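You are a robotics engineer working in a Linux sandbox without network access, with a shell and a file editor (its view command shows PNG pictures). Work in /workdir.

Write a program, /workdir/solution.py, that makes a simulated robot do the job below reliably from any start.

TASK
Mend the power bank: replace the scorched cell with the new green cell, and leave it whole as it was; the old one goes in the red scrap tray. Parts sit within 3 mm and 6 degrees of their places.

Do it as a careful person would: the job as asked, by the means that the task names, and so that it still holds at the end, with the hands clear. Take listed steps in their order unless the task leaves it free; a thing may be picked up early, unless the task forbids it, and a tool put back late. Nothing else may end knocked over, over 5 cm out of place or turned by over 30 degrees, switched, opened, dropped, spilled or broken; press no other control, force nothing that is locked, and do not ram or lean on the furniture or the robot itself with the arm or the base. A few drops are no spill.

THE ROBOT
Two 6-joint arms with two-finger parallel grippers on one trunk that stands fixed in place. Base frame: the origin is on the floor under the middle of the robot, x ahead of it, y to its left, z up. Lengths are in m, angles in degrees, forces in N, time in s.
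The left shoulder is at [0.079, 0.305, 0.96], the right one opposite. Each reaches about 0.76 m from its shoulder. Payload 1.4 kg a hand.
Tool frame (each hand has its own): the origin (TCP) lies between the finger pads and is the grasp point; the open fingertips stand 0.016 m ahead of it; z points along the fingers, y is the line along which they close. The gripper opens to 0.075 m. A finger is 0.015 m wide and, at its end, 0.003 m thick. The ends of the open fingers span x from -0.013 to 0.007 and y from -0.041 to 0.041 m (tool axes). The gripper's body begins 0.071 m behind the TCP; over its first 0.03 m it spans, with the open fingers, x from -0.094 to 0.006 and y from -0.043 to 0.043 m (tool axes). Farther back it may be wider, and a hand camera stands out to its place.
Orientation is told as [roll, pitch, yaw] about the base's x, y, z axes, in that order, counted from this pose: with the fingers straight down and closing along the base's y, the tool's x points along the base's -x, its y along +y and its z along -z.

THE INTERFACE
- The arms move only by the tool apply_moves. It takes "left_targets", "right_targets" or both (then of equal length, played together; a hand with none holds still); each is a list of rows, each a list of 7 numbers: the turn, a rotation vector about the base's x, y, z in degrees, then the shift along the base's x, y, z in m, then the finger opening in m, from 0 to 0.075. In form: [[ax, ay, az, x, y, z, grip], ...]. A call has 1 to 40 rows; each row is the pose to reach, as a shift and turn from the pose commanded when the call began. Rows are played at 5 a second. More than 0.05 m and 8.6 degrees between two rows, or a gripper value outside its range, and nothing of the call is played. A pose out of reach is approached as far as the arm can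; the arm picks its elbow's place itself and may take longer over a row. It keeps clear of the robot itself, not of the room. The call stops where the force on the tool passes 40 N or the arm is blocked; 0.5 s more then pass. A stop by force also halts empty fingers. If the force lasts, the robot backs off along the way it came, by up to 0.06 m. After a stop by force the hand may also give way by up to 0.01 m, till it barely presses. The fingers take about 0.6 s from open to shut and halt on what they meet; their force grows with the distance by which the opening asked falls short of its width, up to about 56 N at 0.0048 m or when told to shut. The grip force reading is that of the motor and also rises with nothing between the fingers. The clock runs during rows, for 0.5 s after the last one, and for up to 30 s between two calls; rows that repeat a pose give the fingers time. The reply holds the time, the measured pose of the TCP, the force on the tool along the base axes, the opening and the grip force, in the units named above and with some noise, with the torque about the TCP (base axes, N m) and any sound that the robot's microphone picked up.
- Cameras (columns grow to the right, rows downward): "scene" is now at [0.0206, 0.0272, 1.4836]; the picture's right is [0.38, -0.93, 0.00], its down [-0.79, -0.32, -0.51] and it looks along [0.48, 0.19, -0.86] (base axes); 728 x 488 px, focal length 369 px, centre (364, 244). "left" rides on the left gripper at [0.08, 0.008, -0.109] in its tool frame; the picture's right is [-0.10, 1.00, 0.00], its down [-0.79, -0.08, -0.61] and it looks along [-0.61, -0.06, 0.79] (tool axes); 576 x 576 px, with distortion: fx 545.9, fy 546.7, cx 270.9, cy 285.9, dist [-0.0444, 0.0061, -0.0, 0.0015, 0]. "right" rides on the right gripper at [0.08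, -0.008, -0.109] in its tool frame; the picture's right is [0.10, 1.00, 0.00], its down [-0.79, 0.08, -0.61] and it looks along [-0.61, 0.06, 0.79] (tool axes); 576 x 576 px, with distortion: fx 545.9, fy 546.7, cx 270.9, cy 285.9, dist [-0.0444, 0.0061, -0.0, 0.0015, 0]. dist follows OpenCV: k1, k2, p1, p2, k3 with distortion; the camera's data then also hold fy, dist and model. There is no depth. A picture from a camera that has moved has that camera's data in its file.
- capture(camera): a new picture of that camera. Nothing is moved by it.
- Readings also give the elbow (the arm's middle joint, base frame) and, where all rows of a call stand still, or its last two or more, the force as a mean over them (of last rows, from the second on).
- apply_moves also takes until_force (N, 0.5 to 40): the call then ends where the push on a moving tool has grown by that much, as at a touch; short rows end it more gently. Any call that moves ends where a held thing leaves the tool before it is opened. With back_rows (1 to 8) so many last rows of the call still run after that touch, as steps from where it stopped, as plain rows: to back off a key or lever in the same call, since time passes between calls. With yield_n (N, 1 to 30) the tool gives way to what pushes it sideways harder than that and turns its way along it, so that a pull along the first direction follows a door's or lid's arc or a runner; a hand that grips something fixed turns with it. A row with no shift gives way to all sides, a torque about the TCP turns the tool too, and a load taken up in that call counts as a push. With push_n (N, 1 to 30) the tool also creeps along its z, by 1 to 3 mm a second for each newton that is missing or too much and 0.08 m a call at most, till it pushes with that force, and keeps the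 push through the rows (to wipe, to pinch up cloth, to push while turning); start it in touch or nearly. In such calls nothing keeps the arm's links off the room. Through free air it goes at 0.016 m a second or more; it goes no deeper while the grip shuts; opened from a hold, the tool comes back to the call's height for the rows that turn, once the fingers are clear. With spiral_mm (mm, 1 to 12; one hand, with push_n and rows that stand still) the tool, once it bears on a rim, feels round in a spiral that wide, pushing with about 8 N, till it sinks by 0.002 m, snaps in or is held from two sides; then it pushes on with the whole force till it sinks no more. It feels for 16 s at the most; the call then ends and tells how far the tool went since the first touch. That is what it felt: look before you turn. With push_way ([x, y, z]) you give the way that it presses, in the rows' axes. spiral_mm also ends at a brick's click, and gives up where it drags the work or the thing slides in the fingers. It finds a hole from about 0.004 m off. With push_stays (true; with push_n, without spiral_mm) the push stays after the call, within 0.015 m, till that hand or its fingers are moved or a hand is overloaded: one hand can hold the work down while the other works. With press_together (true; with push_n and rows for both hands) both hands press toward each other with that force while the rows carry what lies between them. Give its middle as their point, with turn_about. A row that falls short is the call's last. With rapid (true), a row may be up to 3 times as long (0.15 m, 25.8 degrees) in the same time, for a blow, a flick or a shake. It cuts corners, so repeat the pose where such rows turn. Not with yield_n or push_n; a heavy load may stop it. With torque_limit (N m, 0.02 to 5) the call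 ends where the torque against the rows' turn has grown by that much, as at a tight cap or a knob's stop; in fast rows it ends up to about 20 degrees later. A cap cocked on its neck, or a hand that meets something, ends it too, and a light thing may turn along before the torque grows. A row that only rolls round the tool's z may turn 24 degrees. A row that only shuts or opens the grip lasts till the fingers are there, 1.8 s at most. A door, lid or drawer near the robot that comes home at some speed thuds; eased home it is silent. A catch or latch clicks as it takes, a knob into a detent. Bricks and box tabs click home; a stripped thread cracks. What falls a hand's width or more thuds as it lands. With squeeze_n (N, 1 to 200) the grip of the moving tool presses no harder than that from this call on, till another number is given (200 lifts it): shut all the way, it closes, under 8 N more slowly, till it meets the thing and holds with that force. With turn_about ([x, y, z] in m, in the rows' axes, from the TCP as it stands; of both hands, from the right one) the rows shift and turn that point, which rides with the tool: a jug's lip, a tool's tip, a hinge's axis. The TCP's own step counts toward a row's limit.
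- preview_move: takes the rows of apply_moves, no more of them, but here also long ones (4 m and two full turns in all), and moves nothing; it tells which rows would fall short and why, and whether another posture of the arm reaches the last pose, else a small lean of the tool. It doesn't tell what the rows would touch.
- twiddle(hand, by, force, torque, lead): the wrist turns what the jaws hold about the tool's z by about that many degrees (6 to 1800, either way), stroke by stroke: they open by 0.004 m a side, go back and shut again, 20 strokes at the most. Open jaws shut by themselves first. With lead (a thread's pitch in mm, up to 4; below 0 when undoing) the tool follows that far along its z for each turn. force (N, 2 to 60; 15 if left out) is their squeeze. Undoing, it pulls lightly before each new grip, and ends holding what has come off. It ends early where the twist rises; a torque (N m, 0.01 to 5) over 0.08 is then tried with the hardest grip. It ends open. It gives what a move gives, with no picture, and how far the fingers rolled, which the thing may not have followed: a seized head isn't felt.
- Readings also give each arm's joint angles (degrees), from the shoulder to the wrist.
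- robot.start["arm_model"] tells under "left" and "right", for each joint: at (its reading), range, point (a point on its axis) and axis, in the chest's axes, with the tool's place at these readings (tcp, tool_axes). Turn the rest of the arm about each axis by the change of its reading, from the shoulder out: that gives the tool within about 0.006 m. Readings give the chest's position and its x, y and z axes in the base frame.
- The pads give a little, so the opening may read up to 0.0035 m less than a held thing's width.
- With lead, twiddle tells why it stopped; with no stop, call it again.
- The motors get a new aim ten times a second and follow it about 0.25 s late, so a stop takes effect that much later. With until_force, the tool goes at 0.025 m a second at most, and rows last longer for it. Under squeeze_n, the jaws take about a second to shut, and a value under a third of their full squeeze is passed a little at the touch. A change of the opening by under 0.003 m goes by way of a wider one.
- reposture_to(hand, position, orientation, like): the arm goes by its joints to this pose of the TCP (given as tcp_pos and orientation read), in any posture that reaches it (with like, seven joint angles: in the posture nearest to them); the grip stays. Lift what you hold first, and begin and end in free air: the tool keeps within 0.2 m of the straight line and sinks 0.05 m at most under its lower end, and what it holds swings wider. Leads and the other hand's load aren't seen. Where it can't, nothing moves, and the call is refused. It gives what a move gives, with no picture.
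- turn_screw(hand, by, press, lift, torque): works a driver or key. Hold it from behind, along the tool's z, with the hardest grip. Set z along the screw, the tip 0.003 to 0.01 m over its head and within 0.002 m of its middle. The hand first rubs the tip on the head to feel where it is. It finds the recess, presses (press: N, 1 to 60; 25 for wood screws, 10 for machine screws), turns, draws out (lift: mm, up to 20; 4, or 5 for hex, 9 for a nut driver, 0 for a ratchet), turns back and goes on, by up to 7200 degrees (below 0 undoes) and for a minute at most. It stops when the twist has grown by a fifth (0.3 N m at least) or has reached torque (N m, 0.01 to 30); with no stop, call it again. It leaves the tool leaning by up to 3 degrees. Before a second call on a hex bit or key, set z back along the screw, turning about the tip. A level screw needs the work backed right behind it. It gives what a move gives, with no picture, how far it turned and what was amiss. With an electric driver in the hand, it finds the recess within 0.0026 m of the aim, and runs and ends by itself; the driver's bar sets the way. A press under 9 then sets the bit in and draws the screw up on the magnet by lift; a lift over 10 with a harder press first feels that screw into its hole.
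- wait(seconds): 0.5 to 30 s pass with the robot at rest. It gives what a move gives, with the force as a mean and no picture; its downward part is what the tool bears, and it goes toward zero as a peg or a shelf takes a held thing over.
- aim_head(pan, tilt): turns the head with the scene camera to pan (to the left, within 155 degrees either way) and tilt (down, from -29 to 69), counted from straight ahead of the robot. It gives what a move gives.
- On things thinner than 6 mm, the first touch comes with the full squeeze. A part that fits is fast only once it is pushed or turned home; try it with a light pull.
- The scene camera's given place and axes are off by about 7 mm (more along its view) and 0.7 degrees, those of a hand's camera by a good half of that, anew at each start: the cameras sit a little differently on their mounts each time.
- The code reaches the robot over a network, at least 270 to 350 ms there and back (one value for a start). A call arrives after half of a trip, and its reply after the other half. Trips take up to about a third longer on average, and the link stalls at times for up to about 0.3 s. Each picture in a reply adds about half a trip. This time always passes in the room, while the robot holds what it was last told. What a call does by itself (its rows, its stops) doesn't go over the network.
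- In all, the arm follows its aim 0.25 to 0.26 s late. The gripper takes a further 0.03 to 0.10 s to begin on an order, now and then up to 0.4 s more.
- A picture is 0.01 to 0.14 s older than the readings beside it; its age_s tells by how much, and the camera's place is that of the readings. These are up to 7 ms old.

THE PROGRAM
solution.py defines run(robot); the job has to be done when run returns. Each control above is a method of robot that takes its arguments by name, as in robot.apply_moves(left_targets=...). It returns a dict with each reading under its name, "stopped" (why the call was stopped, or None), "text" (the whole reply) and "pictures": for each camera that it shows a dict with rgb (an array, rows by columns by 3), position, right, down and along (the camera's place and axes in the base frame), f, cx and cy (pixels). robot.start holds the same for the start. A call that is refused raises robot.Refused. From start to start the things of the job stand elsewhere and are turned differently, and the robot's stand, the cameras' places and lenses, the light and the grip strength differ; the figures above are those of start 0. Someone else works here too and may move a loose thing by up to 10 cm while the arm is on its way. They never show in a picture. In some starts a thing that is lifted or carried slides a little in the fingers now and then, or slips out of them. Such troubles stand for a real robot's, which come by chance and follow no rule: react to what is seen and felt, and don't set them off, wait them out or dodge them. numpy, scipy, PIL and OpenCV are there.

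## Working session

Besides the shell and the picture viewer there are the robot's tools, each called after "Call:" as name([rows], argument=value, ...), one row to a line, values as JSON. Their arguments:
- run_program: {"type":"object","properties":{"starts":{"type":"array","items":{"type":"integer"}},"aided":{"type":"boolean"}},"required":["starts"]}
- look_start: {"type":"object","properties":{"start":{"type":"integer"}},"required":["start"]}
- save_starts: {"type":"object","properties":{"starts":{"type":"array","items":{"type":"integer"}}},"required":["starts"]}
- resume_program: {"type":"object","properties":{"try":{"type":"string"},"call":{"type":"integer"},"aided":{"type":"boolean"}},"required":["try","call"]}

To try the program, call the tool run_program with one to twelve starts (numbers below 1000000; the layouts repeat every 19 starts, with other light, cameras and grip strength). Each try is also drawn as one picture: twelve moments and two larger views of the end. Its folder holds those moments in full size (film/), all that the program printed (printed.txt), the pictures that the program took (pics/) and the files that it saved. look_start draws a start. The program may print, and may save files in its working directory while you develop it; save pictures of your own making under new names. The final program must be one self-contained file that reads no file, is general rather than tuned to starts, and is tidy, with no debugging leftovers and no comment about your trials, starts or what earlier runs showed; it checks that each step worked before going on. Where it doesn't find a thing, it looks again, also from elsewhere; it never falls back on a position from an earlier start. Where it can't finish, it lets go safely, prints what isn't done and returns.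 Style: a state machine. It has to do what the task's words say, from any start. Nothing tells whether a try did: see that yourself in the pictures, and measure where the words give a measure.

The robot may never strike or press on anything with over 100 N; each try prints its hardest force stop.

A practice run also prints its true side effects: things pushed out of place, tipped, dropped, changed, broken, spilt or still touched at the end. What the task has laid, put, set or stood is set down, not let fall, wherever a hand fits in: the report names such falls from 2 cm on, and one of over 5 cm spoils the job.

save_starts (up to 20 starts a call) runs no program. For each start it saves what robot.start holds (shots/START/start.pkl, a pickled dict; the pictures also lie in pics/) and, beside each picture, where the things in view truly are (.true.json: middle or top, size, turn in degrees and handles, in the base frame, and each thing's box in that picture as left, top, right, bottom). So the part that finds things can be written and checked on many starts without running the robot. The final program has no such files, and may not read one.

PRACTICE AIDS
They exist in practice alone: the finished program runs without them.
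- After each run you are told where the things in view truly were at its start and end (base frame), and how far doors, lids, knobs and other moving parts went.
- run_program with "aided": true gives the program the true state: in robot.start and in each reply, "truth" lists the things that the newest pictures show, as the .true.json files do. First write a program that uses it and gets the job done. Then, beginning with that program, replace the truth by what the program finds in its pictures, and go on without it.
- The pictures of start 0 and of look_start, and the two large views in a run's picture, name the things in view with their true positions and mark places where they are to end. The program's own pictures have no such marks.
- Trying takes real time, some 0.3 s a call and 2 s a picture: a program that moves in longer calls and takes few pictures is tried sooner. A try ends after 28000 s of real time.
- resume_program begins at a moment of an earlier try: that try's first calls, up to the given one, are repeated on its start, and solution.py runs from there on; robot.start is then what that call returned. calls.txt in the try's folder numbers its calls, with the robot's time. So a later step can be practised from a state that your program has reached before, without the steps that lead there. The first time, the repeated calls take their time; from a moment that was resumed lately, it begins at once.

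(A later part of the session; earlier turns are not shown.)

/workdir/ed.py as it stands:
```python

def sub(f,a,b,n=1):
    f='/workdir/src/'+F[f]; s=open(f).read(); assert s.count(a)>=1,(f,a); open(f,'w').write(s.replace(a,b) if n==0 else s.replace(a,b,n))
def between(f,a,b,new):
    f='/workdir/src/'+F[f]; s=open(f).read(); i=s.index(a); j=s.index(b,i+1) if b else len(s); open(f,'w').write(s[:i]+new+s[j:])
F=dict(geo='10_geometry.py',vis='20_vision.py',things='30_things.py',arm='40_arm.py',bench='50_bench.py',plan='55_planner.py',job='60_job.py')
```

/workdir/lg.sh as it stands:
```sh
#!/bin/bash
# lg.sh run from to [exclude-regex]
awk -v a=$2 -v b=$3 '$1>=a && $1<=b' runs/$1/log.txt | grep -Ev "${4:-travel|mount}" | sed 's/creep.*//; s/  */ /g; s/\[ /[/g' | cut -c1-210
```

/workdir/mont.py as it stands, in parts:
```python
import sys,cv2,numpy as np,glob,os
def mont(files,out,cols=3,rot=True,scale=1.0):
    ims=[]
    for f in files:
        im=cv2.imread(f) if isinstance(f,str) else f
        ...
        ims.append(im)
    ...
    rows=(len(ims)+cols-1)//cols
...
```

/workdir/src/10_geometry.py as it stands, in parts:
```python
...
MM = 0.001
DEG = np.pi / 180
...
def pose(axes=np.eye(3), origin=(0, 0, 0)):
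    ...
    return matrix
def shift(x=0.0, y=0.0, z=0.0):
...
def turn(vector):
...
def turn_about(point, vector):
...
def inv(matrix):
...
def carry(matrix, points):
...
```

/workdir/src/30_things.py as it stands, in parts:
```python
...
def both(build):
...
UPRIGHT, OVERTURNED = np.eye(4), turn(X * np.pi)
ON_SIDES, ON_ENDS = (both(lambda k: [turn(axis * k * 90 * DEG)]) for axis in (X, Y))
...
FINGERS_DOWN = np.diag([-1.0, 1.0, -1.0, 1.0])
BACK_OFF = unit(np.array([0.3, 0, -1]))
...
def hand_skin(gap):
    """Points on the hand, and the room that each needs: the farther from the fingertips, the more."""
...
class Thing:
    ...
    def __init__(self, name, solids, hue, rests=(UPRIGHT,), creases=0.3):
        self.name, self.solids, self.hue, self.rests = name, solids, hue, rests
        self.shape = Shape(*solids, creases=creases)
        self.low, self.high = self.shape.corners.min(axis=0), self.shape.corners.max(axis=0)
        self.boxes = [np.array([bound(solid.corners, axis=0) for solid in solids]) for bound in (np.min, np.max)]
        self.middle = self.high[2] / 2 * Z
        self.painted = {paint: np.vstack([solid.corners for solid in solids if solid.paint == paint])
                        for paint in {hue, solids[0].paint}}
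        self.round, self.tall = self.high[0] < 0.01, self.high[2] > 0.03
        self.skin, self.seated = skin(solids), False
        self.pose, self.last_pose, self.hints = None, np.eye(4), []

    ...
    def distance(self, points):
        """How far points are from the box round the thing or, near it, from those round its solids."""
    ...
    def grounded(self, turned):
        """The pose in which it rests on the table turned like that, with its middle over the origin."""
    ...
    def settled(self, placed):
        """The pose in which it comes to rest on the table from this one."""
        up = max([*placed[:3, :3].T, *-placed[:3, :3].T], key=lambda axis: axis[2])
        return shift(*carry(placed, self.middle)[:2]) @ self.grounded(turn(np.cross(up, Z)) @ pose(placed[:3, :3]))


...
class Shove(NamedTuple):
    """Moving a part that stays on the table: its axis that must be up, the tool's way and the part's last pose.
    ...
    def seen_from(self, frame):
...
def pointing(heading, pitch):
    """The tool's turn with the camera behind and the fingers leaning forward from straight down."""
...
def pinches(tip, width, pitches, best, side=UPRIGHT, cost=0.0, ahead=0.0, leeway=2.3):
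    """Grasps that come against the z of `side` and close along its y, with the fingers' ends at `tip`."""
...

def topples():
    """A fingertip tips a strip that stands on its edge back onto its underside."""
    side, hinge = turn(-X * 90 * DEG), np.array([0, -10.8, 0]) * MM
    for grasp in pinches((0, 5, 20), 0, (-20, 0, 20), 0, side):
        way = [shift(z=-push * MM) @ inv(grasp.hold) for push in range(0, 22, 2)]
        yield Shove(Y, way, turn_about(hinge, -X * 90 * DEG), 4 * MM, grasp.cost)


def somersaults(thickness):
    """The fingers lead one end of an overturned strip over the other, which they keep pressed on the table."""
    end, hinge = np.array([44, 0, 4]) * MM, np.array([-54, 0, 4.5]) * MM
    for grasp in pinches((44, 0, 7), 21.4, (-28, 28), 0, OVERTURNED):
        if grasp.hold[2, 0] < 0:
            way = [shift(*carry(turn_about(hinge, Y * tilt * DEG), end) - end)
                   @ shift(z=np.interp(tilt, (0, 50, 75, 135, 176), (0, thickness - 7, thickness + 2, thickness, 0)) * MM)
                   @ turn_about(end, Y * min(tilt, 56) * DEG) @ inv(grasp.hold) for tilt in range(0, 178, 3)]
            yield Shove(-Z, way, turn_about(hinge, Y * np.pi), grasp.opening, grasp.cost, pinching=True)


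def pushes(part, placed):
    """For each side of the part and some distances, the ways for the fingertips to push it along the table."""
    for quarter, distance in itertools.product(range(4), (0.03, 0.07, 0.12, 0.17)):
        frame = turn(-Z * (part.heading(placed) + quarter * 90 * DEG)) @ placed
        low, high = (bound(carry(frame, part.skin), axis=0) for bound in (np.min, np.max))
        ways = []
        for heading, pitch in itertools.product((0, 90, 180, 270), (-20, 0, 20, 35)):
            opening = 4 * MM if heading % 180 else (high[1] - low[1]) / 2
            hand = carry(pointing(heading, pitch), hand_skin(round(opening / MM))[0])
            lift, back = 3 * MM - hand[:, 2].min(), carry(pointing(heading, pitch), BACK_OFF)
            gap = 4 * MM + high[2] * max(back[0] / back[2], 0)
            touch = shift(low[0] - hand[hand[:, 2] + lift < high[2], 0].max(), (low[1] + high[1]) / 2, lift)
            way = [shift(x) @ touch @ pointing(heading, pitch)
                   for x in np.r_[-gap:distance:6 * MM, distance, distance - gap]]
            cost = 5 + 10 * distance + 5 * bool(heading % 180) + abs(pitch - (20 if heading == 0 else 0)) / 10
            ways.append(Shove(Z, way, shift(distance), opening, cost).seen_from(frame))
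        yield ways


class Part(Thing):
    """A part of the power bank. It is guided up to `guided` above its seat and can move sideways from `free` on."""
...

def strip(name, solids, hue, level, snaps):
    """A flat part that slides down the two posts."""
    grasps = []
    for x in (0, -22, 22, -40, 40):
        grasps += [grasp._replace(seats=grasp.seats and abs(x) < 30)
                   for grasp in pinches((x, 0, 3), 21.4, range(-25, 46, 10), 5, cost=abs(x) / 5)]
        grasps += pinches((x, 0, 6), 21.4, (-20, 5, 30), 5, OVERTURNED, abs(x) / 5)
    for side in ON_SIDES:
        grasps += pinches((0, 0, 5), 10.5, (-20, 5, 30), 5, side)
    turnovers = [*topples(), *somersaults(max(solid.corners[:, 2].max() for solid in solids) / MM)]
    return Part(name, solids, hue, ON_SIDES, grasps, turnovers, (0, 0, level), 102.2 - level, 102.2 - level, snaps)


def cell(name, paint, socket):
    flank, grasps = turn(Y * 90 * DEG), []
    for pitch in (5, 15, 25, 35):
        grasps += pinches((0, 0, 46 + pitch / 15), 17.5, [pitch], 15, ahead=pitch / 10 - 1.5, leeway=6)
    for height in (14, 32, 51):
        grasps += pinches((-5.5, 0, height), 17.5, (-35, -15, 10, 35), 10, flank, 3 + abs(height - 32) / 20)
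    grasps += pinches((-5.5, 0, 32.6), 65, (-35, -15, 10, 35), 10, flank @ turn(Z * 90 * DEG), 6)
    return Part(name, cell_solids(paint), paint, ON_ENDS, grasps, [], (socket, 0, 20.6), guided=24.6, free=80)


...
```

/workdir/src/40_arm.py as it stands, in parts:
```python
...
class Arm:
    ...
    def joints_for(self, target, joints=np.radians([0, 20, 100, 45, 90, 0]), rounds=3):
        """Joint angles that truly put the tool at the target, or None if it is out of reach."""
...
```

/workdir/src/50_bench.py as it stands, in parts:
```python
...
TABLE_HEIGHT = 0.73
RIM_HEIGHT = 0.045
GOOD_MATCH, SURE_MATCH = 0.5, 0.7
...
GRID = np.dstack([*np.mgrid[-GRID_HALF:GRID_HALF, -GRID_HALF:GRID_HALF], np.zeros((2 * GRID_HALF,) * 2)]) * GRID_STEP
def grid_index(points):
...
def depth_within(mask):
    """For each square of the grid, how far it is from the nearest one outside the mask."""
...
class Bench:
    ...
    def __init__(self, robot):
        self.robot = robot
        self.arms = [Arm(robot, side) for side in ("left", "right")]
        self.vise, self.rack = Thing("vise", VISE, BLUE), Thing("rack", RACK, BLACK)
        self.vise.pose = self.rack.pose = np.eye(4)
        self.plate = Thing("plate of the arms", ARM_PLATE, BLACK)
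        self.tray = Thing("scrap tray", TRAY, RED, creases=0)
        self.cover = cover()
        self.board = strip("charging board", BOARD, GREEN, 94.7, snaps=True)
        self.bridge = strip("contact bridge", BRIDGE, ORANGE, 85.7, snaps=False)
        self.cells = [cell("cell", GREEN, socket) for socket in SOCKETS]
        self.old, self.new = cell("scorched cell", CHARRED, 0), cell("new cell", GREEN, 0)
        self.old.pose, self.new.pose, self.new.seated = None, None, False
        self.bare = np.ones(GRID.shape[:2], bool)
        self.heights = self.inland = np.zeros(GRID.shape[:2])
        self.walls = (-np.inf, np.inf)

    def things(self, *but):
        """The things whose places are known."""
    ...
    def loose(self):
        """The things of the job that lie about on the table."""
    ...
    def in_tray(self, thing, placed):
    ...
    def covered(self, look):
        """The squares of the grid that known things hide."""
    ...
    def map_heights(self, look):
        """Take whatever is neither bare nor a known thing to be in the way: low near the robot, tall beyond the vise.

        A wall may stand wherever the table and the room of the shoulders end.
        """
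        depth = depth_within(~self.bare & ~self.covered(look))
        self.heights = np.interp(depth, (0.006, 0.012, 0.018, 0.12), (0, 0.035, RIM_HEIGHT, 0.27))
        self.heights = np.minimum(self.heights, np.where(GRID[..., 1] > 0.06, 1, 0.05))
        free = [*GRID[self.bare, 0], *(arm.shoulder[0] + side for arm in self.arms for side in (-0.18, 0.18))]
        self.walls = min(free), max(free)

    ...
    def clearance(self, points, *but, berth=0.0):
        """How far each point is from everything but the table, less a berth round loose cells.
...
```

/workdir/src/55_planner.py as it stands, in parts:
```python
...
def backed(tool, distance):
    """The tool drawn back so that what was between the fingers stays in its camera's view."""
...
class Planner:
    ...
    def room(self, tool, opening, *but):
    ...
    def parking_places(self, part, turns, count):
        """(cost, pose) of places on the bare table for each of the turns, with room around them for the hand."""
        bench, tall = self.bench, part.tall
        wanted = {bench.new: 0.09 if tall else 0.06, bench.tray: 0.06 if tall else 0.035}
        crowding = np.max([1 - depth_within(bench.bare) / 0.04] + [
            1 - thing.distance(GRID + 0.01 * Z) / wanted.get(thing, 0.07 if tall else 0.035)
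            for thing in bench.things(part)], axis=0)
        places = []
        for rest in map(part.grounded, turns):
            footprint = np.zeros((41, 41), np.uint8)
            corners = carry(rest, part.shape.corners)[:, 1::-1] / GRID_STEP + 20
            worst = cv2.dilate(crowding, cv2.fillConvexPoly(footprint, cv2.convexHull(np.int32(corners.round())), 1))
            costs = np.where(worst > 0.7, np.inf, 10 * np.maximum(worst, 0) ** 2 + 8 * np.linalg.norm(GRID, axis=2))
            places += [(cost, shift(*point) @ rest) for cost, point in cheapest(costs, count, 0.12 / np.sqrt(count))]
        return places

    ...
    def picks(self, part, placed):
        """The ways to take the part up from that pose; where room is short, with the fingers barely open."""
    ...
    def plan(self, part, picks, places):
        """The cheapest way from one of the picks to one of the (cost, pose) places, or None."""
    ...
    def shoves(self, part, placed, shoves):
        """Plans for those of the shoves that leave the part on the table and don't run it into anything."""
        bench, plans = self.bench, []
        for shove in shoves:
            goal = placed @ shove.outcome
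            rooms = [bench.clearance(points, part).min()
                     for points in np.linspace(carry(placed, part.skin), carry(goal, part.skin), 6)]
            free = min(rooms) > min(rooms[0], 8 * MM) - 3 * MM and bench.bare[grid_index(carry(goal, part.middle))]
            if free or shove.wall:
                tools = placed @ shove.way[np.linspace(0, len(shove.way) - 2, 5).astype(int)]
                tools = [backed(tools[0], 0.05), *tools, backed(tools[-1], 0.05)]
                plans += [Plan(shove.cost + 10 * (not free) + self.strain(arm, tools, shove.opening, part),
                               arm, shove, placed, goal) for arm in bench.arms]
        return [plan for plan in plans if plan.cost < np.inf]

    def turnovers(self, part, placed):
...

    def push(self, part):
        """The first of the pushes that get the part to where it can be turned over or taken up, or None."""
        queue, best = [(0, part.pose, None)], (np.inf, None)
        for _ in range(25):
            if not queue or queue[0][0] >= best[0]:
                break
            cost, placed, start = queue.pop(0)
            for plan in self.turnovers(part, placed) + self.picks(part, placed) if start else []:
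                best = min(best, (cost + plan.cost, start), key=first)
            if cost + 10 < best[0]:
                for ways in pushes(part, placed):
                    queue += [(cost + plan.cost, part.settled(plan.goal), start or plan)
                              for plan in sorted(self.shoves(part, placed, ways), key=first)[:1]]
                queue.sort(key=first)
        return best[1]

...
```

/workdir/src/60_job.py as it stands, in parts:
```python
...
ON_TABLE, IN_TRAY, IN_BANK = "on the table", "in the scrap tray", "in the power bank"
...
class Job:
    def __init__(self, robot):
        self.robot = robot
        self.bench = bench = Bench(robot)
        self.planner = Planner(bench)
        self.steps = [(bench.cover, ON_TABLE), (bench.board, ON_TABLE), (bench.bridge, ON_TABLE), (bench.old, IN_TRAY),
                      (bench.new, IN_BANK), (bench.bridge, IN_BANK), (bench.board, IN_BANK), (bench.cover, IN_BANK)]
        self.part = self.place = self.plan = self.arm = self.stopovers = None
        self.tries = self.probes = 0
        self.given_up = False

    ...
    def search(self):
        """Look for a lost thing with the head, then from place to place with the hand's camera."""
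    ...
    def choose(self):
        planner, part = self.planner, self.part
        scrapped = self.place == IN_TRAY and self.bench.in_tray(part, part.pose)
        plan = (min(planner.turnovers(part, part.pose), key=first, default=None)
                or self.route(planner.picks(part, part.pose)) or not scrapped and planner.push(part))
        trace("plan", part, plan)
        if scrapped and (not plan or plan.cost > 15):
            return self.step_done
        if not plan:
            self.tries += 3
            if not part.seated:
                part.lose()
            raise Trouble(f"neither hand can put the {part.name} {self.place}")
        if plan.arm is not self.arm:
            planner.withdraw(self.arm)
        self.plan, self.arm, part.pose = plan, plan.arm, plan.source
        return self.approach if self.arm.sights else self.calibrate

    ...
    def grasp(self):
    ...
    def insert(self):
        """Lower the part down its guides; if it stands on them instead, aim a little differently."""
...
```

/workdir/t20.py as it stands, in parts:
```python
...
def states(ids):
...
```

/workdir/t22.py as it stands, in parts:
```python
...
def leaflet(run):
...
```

```bash
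cd /workdir; export OMP_NUM_THREADS=1 OPENBLAS_NUM_THREADS=1; cat > p.py <<'E'
from ed import *
between('bench','''        depth = depth_within(~self.bare & ~self.covered(look))
        self.heights''','''        free = [''','''        unknown = cv2.morphologyEx(np.uint8(~self.bare & ~self.covered(look)), cv2.MORPH_CLOSE, np.ones((51, 1)))
        beyond = GRID[..., 1] > 0.045
        depth = depth_within(~self.bare & (~self.covered(look) | (unknown > 0) & beyond))
        self.heights = np.where(beyond, np.interp(depth, (0.01, 0.145), (0, 0.27)), np.interp(depth, (0.006, 0.014), (0, 0.05)))
''')
sub('bench','RIM_HEIGHT = 0.045','RIM_HEIGHT = 0.02')
sub('things','''        for heading, pitch in itertools.product((0, 90, 180, 270), (-20, 0, 20, 35)):
            opening = 4 * MM if heading % 180 else (high[1] - low[1]) / 2
            hand = carry(pointing(heading, pitch), hand_skin(round(opening / MM))[0])
            lift, back = 3 * MM - hand[:, 2].min(), carry(pointing(heading, pitch), BACK_OFF)''','''        for heading, pitch, roll in itertools.product((0, 90, 180, 270), (-20, 0, 20, 35), (0, -20, 20)):
            tool = pointing(heading, pitch) @ turn(X * roll * DEG)
            opening = 4 * MM if heading % 180 or roll else (high[1] - low[1]) / 2
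            hand = carry(tool, hand_skin(round(opening / MM))[0])
            lift, back = 3 * MM - hand[:, 2].min(), carry(tool, BACK_OFF)''')
sub('things','''            way = [shift(x) @ touch @ pointing(heading, pitch)
                   for x in np.r_[-gap:distance:6 * MM, distance, distance - gap]]
            cost = 5 + 10 * distance + 5 * bool(heading % 180) +''','''            way = [shift(x) @ touch @ tool for x in np.r_[-gap:distance:6 * MM, distance, distance - gap]]
            cost = 5 + 10 * distance + 5 * bool(heading % 180 or roll) +''')
E
PYTHONPATH=. python p.py
cat > t23.py <<'E'
from t22 import *
rng=np.random.default_rng(0)
for b,look,t,e in states(sys.argv[2:]):
    r,s,n=e['id'].split('/'); L=leaflet(f'{r}_start{s}'); P=Planner(b)
    for x in (-.1,0,.1):
        u=(x-L[0,3])/L[0,0]
        t.pose=L@shift(u,-.005-(.009 if t.round else .0108))@t.grounded(ON_ENDS[0] if t.round else UPRIGHT); t0=time.time()
        k=min(P.picks(t,t.pose),key=first,default=None); how='pick'
        if not k and sys.argv[1]=='p': k=P.push(t); how='push'
        print(e['id'],t.name[:8],(carry(t.pose,t.middle)/MM).round(),k and (how,round(k.cost),k.arm.side,round(k.grasp.opening/MM),(k.source@inv(k.grasp.hold))[:3,2]),round(time.time()-t0),flush=True)
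E
python t23.py n 023/57/152 023/58/113 023/59/162 023/71/125 023/86/135 020/62/108 023/62/135 023/72/105
```

```text
023/57/152 new cell [-101.  131.    9.] ('pick', 20, 'left', 75, array([ 0.05,  0.57, -0.82])) 1
023/57/152 new cell [ -1. 122.   9.] None 0
023/57/152 new cell [ 99. 113.   9.] ('pick', 20, 'left', 75, array([ 0.05,  0.57, -0.82])) 0
023/58/113 scorched [-98. 144.   9.] None 0
023/58/113 scorched [  2. 160.   9.] None 0
023/58/113 scorched [102. 176.   9.] ('pick', 19, 'right', 75, array([-0.09,  0.57, -0.82])) 0
023/59/162 new cell [-102.  177.    9.] ('pick', 18, 'left', 75, array([ 0.08,  0.57, -0.82])) 0
023/59/162 new cell [ -2. 163.   9.] None 0
023/59/162 new cell [ 98. 149.   9.] None 0
023/71/125 scorched [-98. 124.   9.] None 0
023/71/125 scorched [  2. 140.   9.] None 0
023/71/125 scorched [102. 156.   9.] None 0
023/86/135 new cell [-99. 162.   9.] ('pick', 20, 'left', 75, array([-0.04,  0.57, -0.82])) 0
023/86/135 new cell [  1. 169.   9.] None 0
023/86/135 new cell [101. 176.   9.] None 0
020/62/108 contact  [-98.  57.   5.] ('pick', 20, 'left', 43, array([ 0.26,  0.03, -0.97])) 1
020/62/108 contact  [ 2. 67.  5.] None 1
020/62/108 contact  [102.  78.   5.] None 1
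023/62/135 new cell [-99.  58.   9.] None 0
023/62/135 new cell [ 1. 69.  9.] None 0
023/62/135 new cell [101.  79.   9.] None 0
023/72/105 scorched [-98. 157.   9.] None 0
023/72/105 scorched [  2. 173.   9.] None 0
023/72/105 scorched [102. 189.   9.] None 0
```

```bash
cd /workdir; export OMP_NUM_THREADS=1 OPENBLAS_NUM_THREADS=1; (timeout 560 python t23.py p 023/57/152 023/58/113 023/59/162 023/71/125 > v/o1.txt &  timeout 560 python t23.py p  023/86/135 020/62/108 023/62/135 023/72/105 > v/o2.txt; wait); cat v/o1.txt v/o2.txt
```

```text
023/57/152 new cell [-101.  131.    9.] ('pick', 20, 'left', 75, array([ 0.05,  0.57, -0.82])) 0
023/57/152 new cell [ -1. 122.   9.] None 5
023/57/152 new cell [ 99. 113.   9.] ('pick', 20, 'left', 75, array([ 0.05,  0.57, -0.82])) 1
023/58/113 scorched [-98. 144.   9.] None 5
023/58/113 scorched [  2. 160.   9.] None 4
023/58/113 scorched [102. 176.   9.] ('pick', 19, 'right', 75, array([-0.09,  0.57, -0.82])) 0
023/59/162 new cell [-102.  177.    9.] ('pick', 18, 'left', 75, array([ 0.08,  0.57, -0.82])) 0
023/59/162 new cell [ -2. 163.   9.] None 5
023/59/162 new cell [ 98. 149.   9.] None 5
023/71/125 scorched [-98. 124.   9.] None 6
023/71/125 scorched [  2. 140.   9.] None 5
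023/71/125 scorched [102. 156.   9.] None 6
023/86/135 new cell [-99. 162.   9.] ('pick', 20, 'left', 75, array([-0.04,  0.57, -0.82])) 1
023/86/135 new cell [  1. 169.   9.] None 5
023/86/135 new cell [101. 176.   9.] None 5
020/62/108 contact  [-98.  57.   5.] ('pick', 20, 'left', 43, array([ 0.26,  0.03, -0.97])) 1
020/62/108 contact  [ 2. 67.  5.] None 7
020/62/108 contact  [102.  78.   5.] None 7
023/62/135 new cell [-99.  58.   9.] None 6
023/62/135 new cell [ 1. 69.  9.] None 4
023/62/135 new cell [101.  79.   9.] None 6
023/72/105 scorched [-98. 157.   9.] None 9
023/72/105 scorched [  2. 173.   9.] None 6
023/72/105 scorched [102. 189.   9.] None 8
```

```bash
cd /workdir; export OMP_NUM_THREADS=1 OPENBLAS_NUM_THREADS=1; cat > t24.py <<'E'
from t22 import *
for b,look,t,e in states(sys.argv[2:]):
    r,s,n=e['id'].split('/'); L=leaflet(f'{r}_start{s}'); P=Planner(b); x=float(sys.argv[1])
    t.pose=L@shift((x-L[0,3])/L[0,0],-.005-(.009 if t.round else .0108))@t.grounded(ON_ENDS[0] if t.round else UPRIGHT)
    for k,ways in enumerate(pushes(t,t.pose)):
        if k not in(1,9): continue
        goal=t.pose@ways[0].outcome
        print(e['id'],k,'rooms',np.array([b.clearance(p,t).min() for p in np.linspace(carry(t.pose,t.skin),carry(goal,t.skin),6)])/MM,b.bare[grid_index(carry(goal,t.middle))])
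        for sh in ways:
            tools=t.pose@sh.way[np.linspace(0,len(sh.way)-2,3).astype(int)]; tools=[backed(tools[0],.05),*tools]
            R=np.array([P.room(x,sh.opening,t) for x in tools])/MM; ik=[all(a.joints_for(x,rounds=1) is not None for x in tools) for a in b.arms]
            if R.min()>-8 and any(ik): print('   ',tools[1][:3,2],tools[1][:3,0].round(1),R.round(),ik)
E
python t24.py 0 023/59/162 023/72/105
```

```text
023/59/162 1 rooms [-9.48 -9.87 -9.48 -9.1   2.   -8.71] False
023/59/162 9 rooms [ -9.48  -9.87   2.    -8.71 -15.52 -11.45] False
023/72/105 1 rooms [2. 2. 2. 2. 2. 2.] False
023/72/105 9 rooms [  2.    2.    2.  130.8   2.    2. ] True
```

```bash
cd /workdir; export OMP_NUM_THREADS=1 OPENBLAS_NUM_THREADS=1; sed -i 's/if R.min()>-8 and any(ik)/if R.min()>-30 and any(ik)/' t24.py; python t24.py 0 023/72/105 | head -40
```

```text
023/72/105 1 rooms [2. 2. 2. 2. 2. 2.] False
023/72/105 9 rooms [  2.    2.    2.  130.8   2.    2. ] True
```

```bash
cd /workdir; export OMP_NUM_THREADS=1 OPENBLAS_NUM_THREADS=1; cat > t25.py <<'E'
from t22 import *
for b,look,t,e in states(sys.argv[2:]):
    r,s,n=e['id'].split('/'); L=leaflet(f'{r}_start{s}'); P=Planner(b); x=float(sys.argv[1]); print(e['id'])
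    F=L@shift((x-L[0,3])/L[0,0],-.014,.004)
    for lean in (10,20,30,40,50,60):
        o=[]
        for spin in range(-120,121,20):
            tool=F@turn(X*lean*DEG)@turn(Z*(90+spin)*DEG)@FINGERS_DOWN@shift(z=-.018)
            R=P.room(tool,.004,t)/MM; ik=''.join(a.side[0] for a in b.arms if a.joints_for(tool,rounds=1) is not None)
            o.append('%4d%-2s'%(R,ik))
        print(lean,*o)
E
python t25.py 0 023/59/162 023/72/105 023/57/152 023/62/135 023/86/135
```

```text
023/59/162
10    2l     2l    -5l   -44l   -74l   -75l   -64l   -75l   -69l   -40l    -1l     2      2  
20    2l     2l     2l    -1l   -20l   -29l   -15l   -29l   -25l     2l     2l     2      2  
30    2l     2l     2l     2l     2l    -8l   -13l   -11l    -7l     2l     2l     2      2  
40   -6l     3l     6l     2l    -1l   -13l   -13l   -14l   -13l    -8l     3l     3      2  
50  -15l    -9l     0l     7l    -9l   -14l   -14l   -15l   -14l   -12l    -1l    -4    -15  
60  -35l   -14l   -12l    -8l   -27l   -36l   -34l   -36l   -27l   -14l   -10l   -14    -35  
023/72/105
10    3     22      3    -16    -40    -53    -31    -45    -43    -19      3     21      3  
20    4     20     19      5      5      0      5      3      5      5     19     20      4  
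30   14     17r    16      6     -2     -4     -6     -4      7     16     16     17r     5  
40    5     13r    13r    -5r   -10r   -12r   -11     -7r     9r    12r    13r    11r    -2  
50  -15     -3r     2r    -9r   -15r   -15r   -15r   -15r    -4r     9r     2r    -9r   -15  
60  -35    -14r    -9r   -16r   -27r   -36r   -34r   -36r   -27r    -8r   -11r   -14r   -35  
023/57/152
10    1l     2l     2l   -36l   -66l   -74l   -59l   -74l   -74l   -49l     3l     2      2  
20   -8l     3l     4l     4l   -12l   -28l   -15l   -20l   -20l    -6l     4l     3      1  
30  -12l    -6l     7l     2l    -7l   -12l    -9l   -11l   -10l    -8l     5l     5     -8  
40  -12l   -10l    -4l    -6l   -10l   -11l   -11l   -12l   -12l   -12l    -5l    -5    -12  
50  -15l   -13l   -12l   -10l   -14l   -14l   -15l   -13l   -11l   -10l   -12l   -12    -15  
60  -35l   -14l   -15l   -14l   -27l   -36l   -34l   -36l   -27l   -14l   -14l   -15    -35  
023/62/135
10  -20    -13    -33r   -76r   -98    -90    -83    -98    -82    -52    -13    -21    -20r 
20  -19    -12    -19r   -33r   -44r   -44r   -39r   -44r   -36lr  -18lr  -12r   -20r   -19r 
30  -12l   -11l   -12lr  -17r   -16r   -16lr  -17lr  -17lr  -16lr  -12lr  -12r   -12r   -18r 
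40  -12l   -11l   -11lr  -10lr  -15lr  -10lr  -11lr  -15lr  -11lr  -11lr  -12r   -12r   -12r 
50  -15l   -12l   -13lr  -12lr  -10lr  -11lr   -9lr  -10lr  -10lr  -12lr  -13lr  -13r   -15r 
60  -35l   -14l   -13lr  -12lr  -27lr  -36lr  -34lr  -36lr  -27lr  -12lr  -14lr  -17r   -35r 
023/86/135
10  -15      2    -11    -28    -50    -81    -71    -67    -90    -49l    -2    -13    -12  
20  -14l     2    -11    -10    -11    -37    -25    -25l   -36l   -13l     0      2    -11  
30    2l     2l     2l    -9l   -10l   -10l   -10l   -10l   -10l   -12l     2      2    -10  
40    1l     2l     2l     1l   -13l   -12l   -12l   -12l    -4l     2l     2      2     -4  
50  -15l    -5l     1l    -6l   -15l   -14l   -13l   -14l   -11l     2l     1     -9    -15  
60  -35l   -14l   -13l   -16l   -27l   -36l   -34l   -36l   -27l   -11l   -12l   -14    -35  
```

```bash
cd /workdir; export OMP_NUM_THREADS=1 OPENBLAS_NUM_THREADS=1; cat > p.py <<'E'
from ed import *
between('things','''        for heading, pitch, roll in''','''        yield ways''','''        for heading, pitch, roll in itertools.product((0, 90, 180, 270), (-20, 0, 20, 35), (0, -35, 35)):
            tool = turn(X * roll * DEG) @ pointing(heading, pitch)
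            opening = 4 * MM if heading % 180 or roll else (high[1] - low[1]) / 2
            hand = carry(tool, hand_skin(round(opening / MM))[0])
            lift, back = 3 * MM - hand[:, 2].min(), carry(tool, BACK_OFF)
            tips, gap = hand[hand[:, 2] + lift < high[2]], 4 * MM + high[2] * max(back[0] / back[2], 0)
            touch = shift(low[0] - tips[:, 0].max(), (low[1] + high[1]) / 2 - tips[:, 1].mean(), lift) @ tool
            way = [shift(x) @ touch for x in np.r_[-gap:distance:6 * MM, distance, distance - gap]]
            cost = 5 + 10 * distance + 5 * bool(heading % 180 or roll) + abs(pitch - (20 if heading == 0 else 0)) / 10
            ways.append(Shove(Z, way, shift(distance), opening, cost).seen_from(frame))
''')
sub('plan','''            rooms = [bench.clearance(points, part).min()
                     for points in np.linspace(carry(placed, part.skin), carry(goal, part.skin), 6)]
            free = min(rooms) > min(rooms[0], 8 * MM) - 3 * MM and bench.bare[grid_index(carry(goal, part.middle))]
''','''            way = np.linspace(carry(placed, part.skin), carry(goal, part.skin), 6)
            rooms = np.min([thing.distance(way) for thing in bench.things(part)], axis=(0, 2))
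            middles = grid_index(way.mean(axis=1))
            free = (rooms.min() > min(rooms[0], 8 * MM) - 3 * MM and bench.heights[middles].max() < RIM_HEIGHT
                    and depth_within(bench.inland < np.inf)[middles][-1] > 0.06)
''')
E
PYTHONPATH=. python p.py;  (timeout 560 python t23.py p 023/57/152 023/58/113 023/59/162 023/71/125 > v/o1.txt &  timeout 560 python t23.py p  023/86/135 020/62/108 023/62/135 023/72/105 > v/o2.txt; wait); cat v/o1.txt v/o2.txt
```

```text
023/57/152 new cell [-101.  131.    9.] ('pick', 20, 'left', 75, array([ 0.05,  0.57, -0.82])) 1
023/57/152 new cell [ -1. 122.   9.] None 8
023/57/152 new cell [ 99. 113.   9.] ('pick', 20, 'left', 75, array([ 0.05,  0.57, -0.82])) 1
023/58/113 scorched [-98. 144.   9.] ('push', 28, 'left', 4, array([ 0.49,  0.55, -0.67])) 94
023/58/113 scorched [  2. 160.   9.] ('push', 25, 'right', 4, array([-0.42,  0.48, -0.77])) 97
023/58/113 scorched [102. 176.   9.] ('pick', 19, 'right', 75, array([-0.09,  0.57, -0.82])) 1
023/59/162 new cell [-102.  177.    9.] ('pick', 18, 'left', 75, array([ 0.08,  0.57, -0.82])) 1
023/59/162 new cell [ -2. 163.   9.] None 9
023/59/162 new cell [ 98. 149.   9.] ('push', 24, 'left', 4, array([ 0.63,  0.39, -0.67])) 141
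023/71/125 scorched [-98. 124.   9.] ('push', 21, 'right', 4, array([-0.42,  0.48, -0.77])) 33
023/71/125 scorched [  2. 140.   9.] None 7
023/71/125 scorched [102. 156.   9.] None 7
023/86/135 new cell [-99. 162.   9.] ('pick', 20, 'left', 75, array([-0.04,  0.57, -0.82])) 1
023/86/135 new cell [  1. 169.   9.] None 9
023/86/135 new cell [101. 176.   9.] None 99
020/62/108 contact  [-98.  57.   5.] ('pick', 20, 'left', 43, array([ 0.26,  0.03, -0.97])) 1
020/62/108 contact  [ 2. 67.  5.] None 6
020/62/108 contact  [102.  78.   5.] None 5
023/62/135 new cell [-99.  58.   9.] None 10
023/62/135 new cell [ 1. 69.  9.] None 4
023/62/135 new cell [101.  79.   9.] None 4
023/72/105 scorched [-98. 157.   9.] None 18
023/72/105 scorched [  2. 173.   9.] None 227
```

```bash
cd /workdir; export OMP_NUM_THREADS=1 OPENBLAS_NUM_THREADS=1; sed -i 's/RIM_HEIGHT = 0.02/RIM_HEIGHT = 0.045/' src/50_bench.py; sed -i 's/for x in (-.1,0,.1):/for x in (0,):/' t23.py; (timeout 570 python t23.py p 023/57/152  023/59/162 023/71/125 > v/o1.txt &  timeout 570 python t23.py p  023/86/135 020/62/108 023/62/135  > v/o2.txt; wait); cat v/o1.txt v/o2.txt; python t20.py 023/59/162 023/86/135 020/62/108
```

```text
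023/57/152 new cell [ -1. 122.   9.] ('push', 28, 'left', 4, array([-0.29,  0.57, -0.77])) 41
023/59/162 new cell [ -2. 163.   9.] ('push', 23, 'left', 4, array([ 0.41,  0.49, -0.77])) 73
023/71/125 scorched [  2. 140.   9.] ('push', 23, 'right', 4, array([-0.42,  0.48, -0.77])) 40
023/86/135 new cell [  1. 169.   9.] ('push', 24, 'left', 4, array([ 0.3 ,  0.56, -0.77])) 76
020/62/108 contact  [ 2. 67.  5.] None 6
023/62/135 new cell [ 1. 69.  9.] None 5
023/59/162 new cell +y5 [ 27. 158.   9.] hd -178 true [ 27. 160.   9.] walls [-0.48  0.46] (np.float64(24.5), 'left', 26) 1
023/86/135 new cell +y1 [-33. 152.   9.] hd 170 true [-34. 153.   9.] walls [-0.53  0.46] (np.float64(23.2), 'left', 26) 1
    without charging board (np.float64(23.2), 'left', 26)
020/62/108 contact bridge +z0 [144.  82.   3.] hd 10 true [142.  81.   4.] walls [-0.5   0.46] (np.float64(21.0), 'right', 43) 1
    without new cell (np.float64(21.0), 'right', 43)
```

```bash
cd /workdir; ./lg.sh 020_start57 58 63 "travel|mount| mv |vise|next_step|recover|down|==" | cut -c1-200; ./lg.sh 020_start69 56 80 "travel|mount|vise|next_step|recover|down" | cut -c1-200;  python mont.py v/a.png 4 0.55 runs/020_start57/f0060.jpg runs/020_start57/f0062.jpg runs/020_start69/f0058.jpg runs/020_start69/f0060.jpg runs/020_start69/f007[3-9].jpg
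```

```text
 58 sightings charging board | -z0 s0.93 m0.87 [-99. 37. 9.] | -y0 s0.76 m0.60 [-98. 36. 11.] TRUE [-96.87 38.89 8. ] yaw 76.0 tilt 131
 60 sightings charging board | -z0 s0.76 m0.67 [-102. 36. 9.] | -z0 s0.68 m0.58 [-99. 35. 8.] TRUE [-96.87 38.89 8. ] yaw 76.0 tilt 131
 60 plan charging board 14.69 left tool z [-0. 0. -1.] at [-64.43 -0. -1.36] goal -z0 [143. 109. -0. -94. 65. 17.]
 62 measure charging board False 0.61 59 [-0.04 0.01 -1.04 3.57 8.69 0.27] mid [-92.89 36.76 8.59] TRUE [-96.87 38.89 8. ] yaw 76.0 tilt 131
 62 sightings charging board | -y0 s1.09 m0.75 [-88. 38. 11.] | -y0 s1.07 m0.75 [-89. 35. 11.] TRUE [-96.87 38.89 8. ] yaw 76.0 tilt 131
 63 TROUBLE the charging board is not where it was
 57 sightings charging board | -z0 s0.88 m0.86 [-106. 37. 9.] | -y0 s0.88 m0.76 [-108. 44. 11.] TRUE [-108.19 43.13 8. ] yaw 21.0 tilt 131
 58 mv l 17 t 147.4 [-145.6 2.1 94.2] F [-1.3, -0.3, 0.5] gap 75.0 0.2 
 59 sightings charging board | -z0 s0.71 m0.66 [-110. 39. 6.] | -z0 s0.70 m0.66 [-112. 38. 6.] TRUE [-108.19 43.13 8. ] yaw 21.0 tilt 131
 59 == choose charging board on the table cpu 30
 59 plan charging board 18.93 left tool z [0.54 0.21 -0.82] at [0.03 21.21 -4.77] goal -z0 [177. 33. 0. -121. 67. 15.]
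 59 == approach charging board on the table cpu 211
 60 mv l 16 t 181.9 [-146.1 3.6 56.9] F [0.7, -0.5, 1.7] gap 3.2 0.2 
 61 measure charging board False 0.63 74 [-0.03 0.3 0.31 -1.84 -0.42 2.33] mid [-111.54 38.7 3.85] TRUE [-108.19 43.13 8. ] yaw 21.0 tilt 131
 61 sightings charging board | -z0 s0.93 m0.64 [-112. 39. 4.] | -z0 s0.74 m0.52 [-95. 45. 7.] TRUE [-108.19 43.13 8. ] yaw 21.0 tilt 131
 62 mv l 7 t 189.2 [-116. 13.2 25.4] F [-0.5, -0.4, 0.6] gap 3.2 0.1 
 63 measure charging board False 0.61 62 [0.19 0.07 -0.12 -2.12 -0.92 -0.79] mid [-113.83 38.86 4.6 ] TRUE [-108.19 43.13 8. ] yaw 21.0 tilt 131
 63 sightings charging board | -z0 s0.88 m0.61 [-114. 39. 5.] | -z9 s0.83 m0.70 [-111. 40. 5.] TRUE [-108.19 43.13 8. ] yaw 21.0 tilt 131
 64 mv l 3 t 195.0 [-106.4 18.2 18.5] F [-0.7, 0.1, 0.8] gap 3.2 0.2 
 65 mv l 2 t 196.2 [-106.6 18.2 18.3] F [-0.8, 0.4, 0.5] gap 3.2 0.1 
 65 == shove charging board on the table cpu 220
 66 mv l 9 t 198.9 [-110.2 30.6 18.3] F [-1.1, -0.8, 3.0] gap 3.0 0.1 
 67 mv l 2 t 200.2 [-109.5 29.1 18.4] F [0.1, -0.2, -0.3] gap 3.2 0.1 
 68 mv l 5 t 202.1 [-109.3 29.9 18.6] F [0.3, -1.1, 0.7] gap 3.2 0.1 
 69 mv l 8 t 204.5 [-146.5 20.4 49.1] F [1.4, 1.4, -0.9] gap 3.2 0.0 
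 69 == look_again charging board on the table cpu 220
 70 mv l 21 t 210.1 [-262.2 -58.7 279.5] F [0.4, 0.0, -0.7] gap 3.2 0.1 
 70 == search charging board on the table cpu 221
 72 sightings charging board | -z0 s1.07 m0.82 [-108. 42. 9.] | -z7 s0.99 m0.91 [-108. 37. 16.] TRUE [-111.02 48.79 8. ] yaw 20.0 tilt 131
 73 mv l 17 t 219.8 [-149.4 11. 93.8] F [0.4, 0.3, 0.0] gap 75.0 0.1 
 74 sightings charging board | -z12 s0.98 m0.83 [-109. 47. 4.] | -z0 s0.89 m0.60 [-112. 43. 9.] TRUE [-111.02 48.79 8. ] yaw 20.0 tilt 131
 74 == choose charging board on the table cpu 229
 74 plan charging board 5.64 left tool z [0.32 0.12 -0.94] at [-70.71 -2.21 -6.23] goal -z12 [-165. -29. 4. -81. 55. 13.]
 74 == approach charging board on the table cpu 234
 75 mv l 10 t 232.3 [-208.9 8.4 66.9] F [0.0, 0.2, 0.5] gap 11.0 0.1 
 76 measure charging board False 0.66 28 [0. 0.03 0.41 -2.93 -1.38 0.43] mid [-112.66 47.23 4.37] TRUE [-111.02 48.79 8. ] yaw 20.0 tilt 131
 76 sightings charging board | -z12 s0.73 m0.66 [-113. 47. 4.] TRUE [-111.02 48.79 8. ] yaw 20.0 tilt 131
 77 mv l 7 t 239.6 [-187.7 22.4 33. ] F [-0.5, -1.1, 1.3] gap 11.0 0.0 
 78 mv l 2 t 240.8 [-187.4 18.4 31.6] F [0.1, -1.0, 0.2] gap 11.0 0.1 
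 79 measure charging board False 0.58 15 [-0. -0.09 -0.05 -1.18 -0.58 0.3 ] mid [-113.93 47.44 4.18] TRUE [-111.02 48.79 8. ] yaw 20.0 tilt 131
 79 sightings charging board TRUE [-111.02 48.79 8. ] yaw 20.0 tilt 131
 80 mv l 5 t 248.1 [-215.7 8.2 72.1] F [0.4, 0.6, -0.7] gap 11.0 0.0 
 80 TROUBLE the charging board is not where it was
 80 == search charging board on the table cpu 243
```

View /workdir/v/a.png

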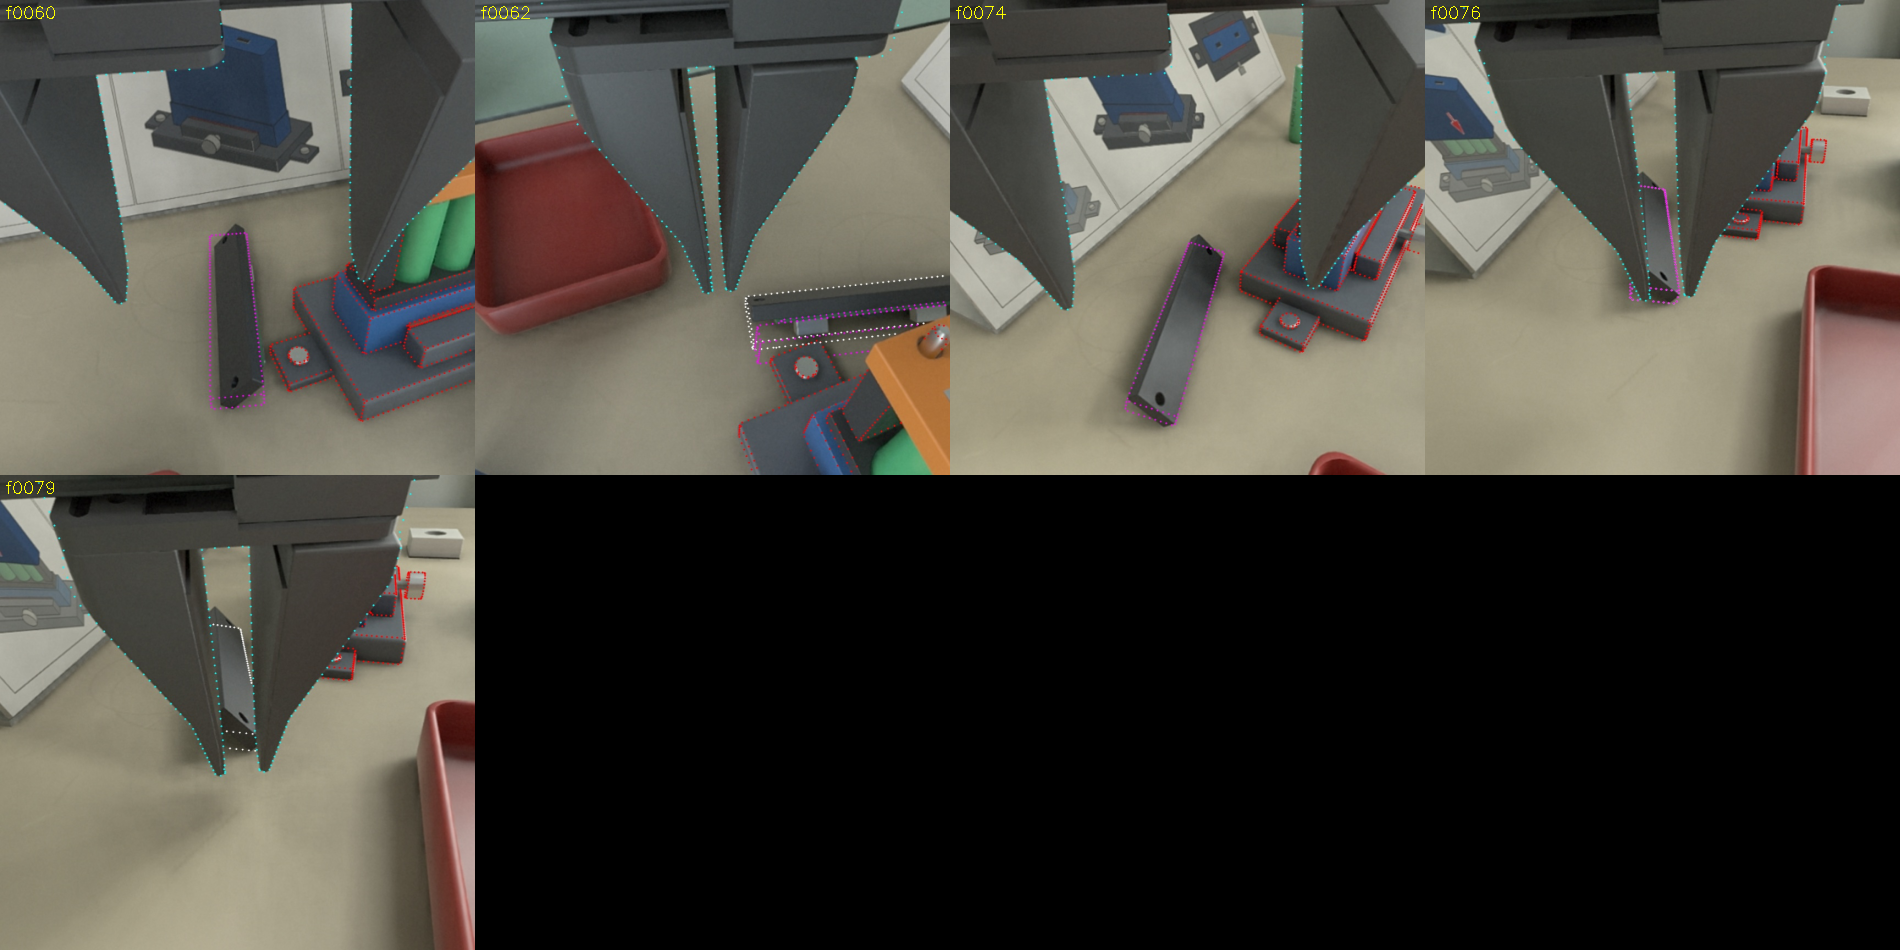

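```bash
cd /workdir; export OMP_NUM_THREADS=1 OPENBLAS_NUM_THREADS=1; cat > p.py <<'E'
from ed import *
between('things','def topples():','def somersaults','''def topples(lean):
    """A fingertip rolls a strip that stands on its edge, leaning over by that much, back onto its underside."""
    side, hinge = turn(-X * 90 * DEG), np.array([0, -10.8, 0]) * MM
    raised, overhang = turn_about(hinge + 9 * MM * Z, -X * lean * DEG), 21.6 * np.sin(lean * DEG)
    arc = [(0, np.sqrt(21.6 ** 2 - np.clip(z, 0, overhang) ** 2) - 21.6, z) for z in np.arange(overhang + 6, -17, -2)]
    for grasp in pinches((0, 4, 14), 0, (-20, 0, 20, 35), 0, side):
        way = [raised @ shift(*point) @ inv(grasp.hold) for point in np.multiply(arc, MM)]
        yield Shove(raised[:3, 1], way, raised @ turn_about(hinge, -X * 90 * DEG), 4 * MM, grasp.cost)


''')
sub('things','''        up = max([*placed[:3, :3].T, *-placed[:3, :3].T], key=lambda axis: axis[2])
''','''        up = max((placed[:3, :3] @ rest[2, :3] for rest in (*self.rests, *ON_SIDES)), key=lambda axis: axis[2])
''')
sub('things','''def strip(name, solids, hue, level, snaps):
    """A flat part that slides down the two posts."""''','''def strip(name, solids, hue, level, snaps, leans=(0,)):
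    """A flat part that slides down the two posts. On its edge, it can rest at any of the leans."""''')
between('things','''    turnovers = [*topples()''','''def cell(''','''    turnovers = itertools.chain(*map(topples, leans), somersaults(max(solid.corners[:, 2].max() for solid in solids) / MM))
    rests = both(lambda k: [turn(X * k * (90 + lean) * DEG) for lean in leans])
    return Part(name, solids, hue, rests, grasps, turnovers, (0, 0, level), 102.2 - level, 102.2 - level, snaps)


''')
sub('bench','94.7, snaps=True)','94.7, snaps=True, leans=(0, 41))')
sub('plan','''    def push(self, part):''','''    def in_the_way(self, part):
        """The loose part, if any, that can be moved and without which this one is much easier to get at."""
        def difficulty(one):
            return min((plan.cost for plan in self.turnovers(one, one.pose) + self.picks(one, one.pose)), default=40)

        before = difficulty(part)
        for other in self.bench.loose() if before > 12 else []:
            if isinstance(other, Part) and other is not part:
                placed, other.pose = other.pose, None
                gain, other.pose = before - difficulty(part), placed
                if gain > 7 and difficulty(other) < before:
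                    return other
        return None

    def push(self, part):''')
sub('job','''        scrapped = self.place == IN_TRAY and self.bench.in_tray(part, part.pose)
''','''        scrapped = self.place == IN_TRAY and self.bench.in_tray(part, part.pose)
        neighbour = not part.seated and self.cleared < 4 and planner.in_the_way(part)
        if neighbour:
            self.steps.insert(0, (neighbour, ON_TABLE))
            self.cleared, self.stopovers = self.cleared + 1, None
            return self.next_step
''')
sub('job','''        if scrapped and (not plan or plan.cost > 15):''','''        if scrapped and (not plan or plan.stopover or self.tries > 2):''')
sub('job','self.tries = self.probes = 0','self.tries = self.probes = self.cleared = 0')
between('plan','''        bench, tall = self.bench, part.tall''','''        places = []''','''        def room_wanted(thing):
            needy = thing.round and not thing.seated or thing.pose[2, 2] < 0.98
            return (0.06, 0.09) if needy else (0.035, 0.06) if thing is self.bench.tray else (0.035, 0.07)

        crowding = np.max([1 - depth_within(self.bench.bare) / 0.04] + [
            1 - thing.distance(GRID + 0.01 * Z) / room_wanted(thing)[part.tall] for thing in self.bench.things(part)], axis=0)
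''')
sub('things','self.round, self.tall = self.high[0] < 0.01, self.high[2] > 0.03','self.round, self.tall = bool(self.high[0] < 0.01), bool(self.high[2] > 0.03)')
E
PYTHONPATH=. python p.py
cat > t26.py <<'E'
import re,glob,numpy as np,collections,sys
D=collections.defaultdict(list)
for f in sorted(glob.glob('runs/0*/log.txt')):
    if f[5:8]<sys.argv[1]: continue
    for l in open(f):
        if m:=re.search(r'== (\w+)',l): st=m[1]
        elif m:=re.search(r'(\d+) +hold (.*?) ([\d.]+) \[(.*?)\] ([\d.]+) \[(.*?)\] mid \[(.*?)\] TRUE \[(.*?)\]',l):
            e=np.array(m[7].split(),float)-np.array(m[8].split(),float); D[m[2],st].append((float(m[3]),float(m[5]),np.linalg.norm(e)))
            if np.linalg.norm(e)>8 or float(m[5])>float(m[3])+.08: print(f[5:-8],m[1],m[2],st,m[3],m[5],np.array(m[6].split(),float).round(),e.round())
for k,v in sorted(D.items()): v=np.array(v); print(k,len(v),np.percentile(v[:,0],[0,3,10,50]).round(2),np.percentile(v[:,2],[50,90,100]).round(1))
E
python t26.py 017
```

```text
018_start57 75 cover lift 0.57 0.68 [-2.  1.  0. -7.  0.  6.] [1. 0. 0.]
018_start60 47 cover carry_over 0.69 0.79 [ 0. -0. -0.  1.  0.  4.] [0. 1. 1.]
019_start57 19 cover lift 0.3 0.93 [-1. -0.  0.  4.  0. 15.] [-0.  1.  0.]
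019_start57 62 cover carry_over 0.51 0.71 [1. 1. 1. 1. 1. 7.] [ 2.  3. -2.]
019_start58 111 cover carry_over 0.61 0.9 [-0.  0.  0.  1.  0.  9.] [ 1. -0.  0.]
019_start69 68 cover carry_over 0.7 0.8 [ 2.  0. -1. -5.  0.  2.] [-4. -1.  3.]
019_start71 56 cover lift 0.76 0.91 [ 1. -5. -0.  2.  0. -3.] [-1. -0.  1.]
020_start60 23 cover carry_over 0.35 0.41 [ 3.  2. -0.  5.  0.  5.] [ 0. -0. 16.]
020_start60 30 cover carry_over 0.34 0.46 [ 3.  8. -1.  7.  0.  6.] [2. 1. 6.]
020_start72 49 cover lift 0.3 0.9 [ 0.  0. -1.  4. -0. 17.] [-0. -1.  0.]
023_start65 118 scorched cell carry_over 0.45 0.61 [ 1.  7.  1.  4. -0. -5.] [-3. -1.  1.]
023_start72 135 new cell lift 0.57 0.71 [-1. -1.  0.  3. -0.  4.] [-0.  1.  0.]
023_start87 139 scorched cell lift 0.69 0.71 [ 1. -2. -0.  0.  0. -1.] [ 65. 120.  56.]
023_start87 143 scorched cell carry_over 0.68 0.68 [-0. -1.  0.  0.  0. -0.] [16. 28. 62.]
('charging board', 'aim') 22 [0.7  0.73 0.75 0.8 ] [1.5 1.7 2. ]
('charging board', 'carry_over') 44 [0.71 0.72 0.74 0.8 ] [1.6 2.7 6.9]
('charging board', 'lift') 75 [0.7  0.7  0.72 0.81] [1.  1.9 7. ]
('charging board', 'line_up') 40 [0.68 0.7  0.75 0.8 ] [1.3 1.7 2. ]
('contact bridge', 'aim') 25 [0.84 0.86 0.88 0.92] [0.8 1.4 1.8]
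('contact bridge', 'carry_over') 43 [0.79 0.8  0.82 0.91] [1.7 2.8 4. ]
('contact bridge', 'lift') 71 [0.79 0.85 0.88 0.92] [1.  2.3 3.9]
('contact bridge', 'line_up') 40 [0.82 0.82 0.86 0.9 ] [0.9 1.3 2. ]
('cover', 'aim') 20 [0.68 0.7  0.75 0.83] [0.8 1.3 1.4]
('cover', 'carry_over') 70 [0.34 0.52 0.66 0.79] [ 1.6  3.2 15.8]
('cover', 'lift') 107 [0.3  0.62 0.7  0.82] [1.  2.4 5. ]
('cover', 'line_up') 40 [0.69 0.69 0.76 0.83] [1.  1.3 1.6]
('new cell', 'carry_over') 5 [0.72 0.73 0.75 0.83] [1.9 2.8 2.8]
('new cell', 'lift') 41 [0.57 0.59 0.69 0.75] [1.3 2.9 4.4]
('new cell', 'line_up') 52 [0.65 0.67 0.7  0.77] [1.3 2.3 5.3]
('scorched cell', 'carry_over') 38 [0.44 0.45 0.51 0.68] [ 2.   3.  70.1]
('scorched cell', 'lift') 47 [0.55 0.62 0.66 0.75] [  1.    2.4 147.5]
```

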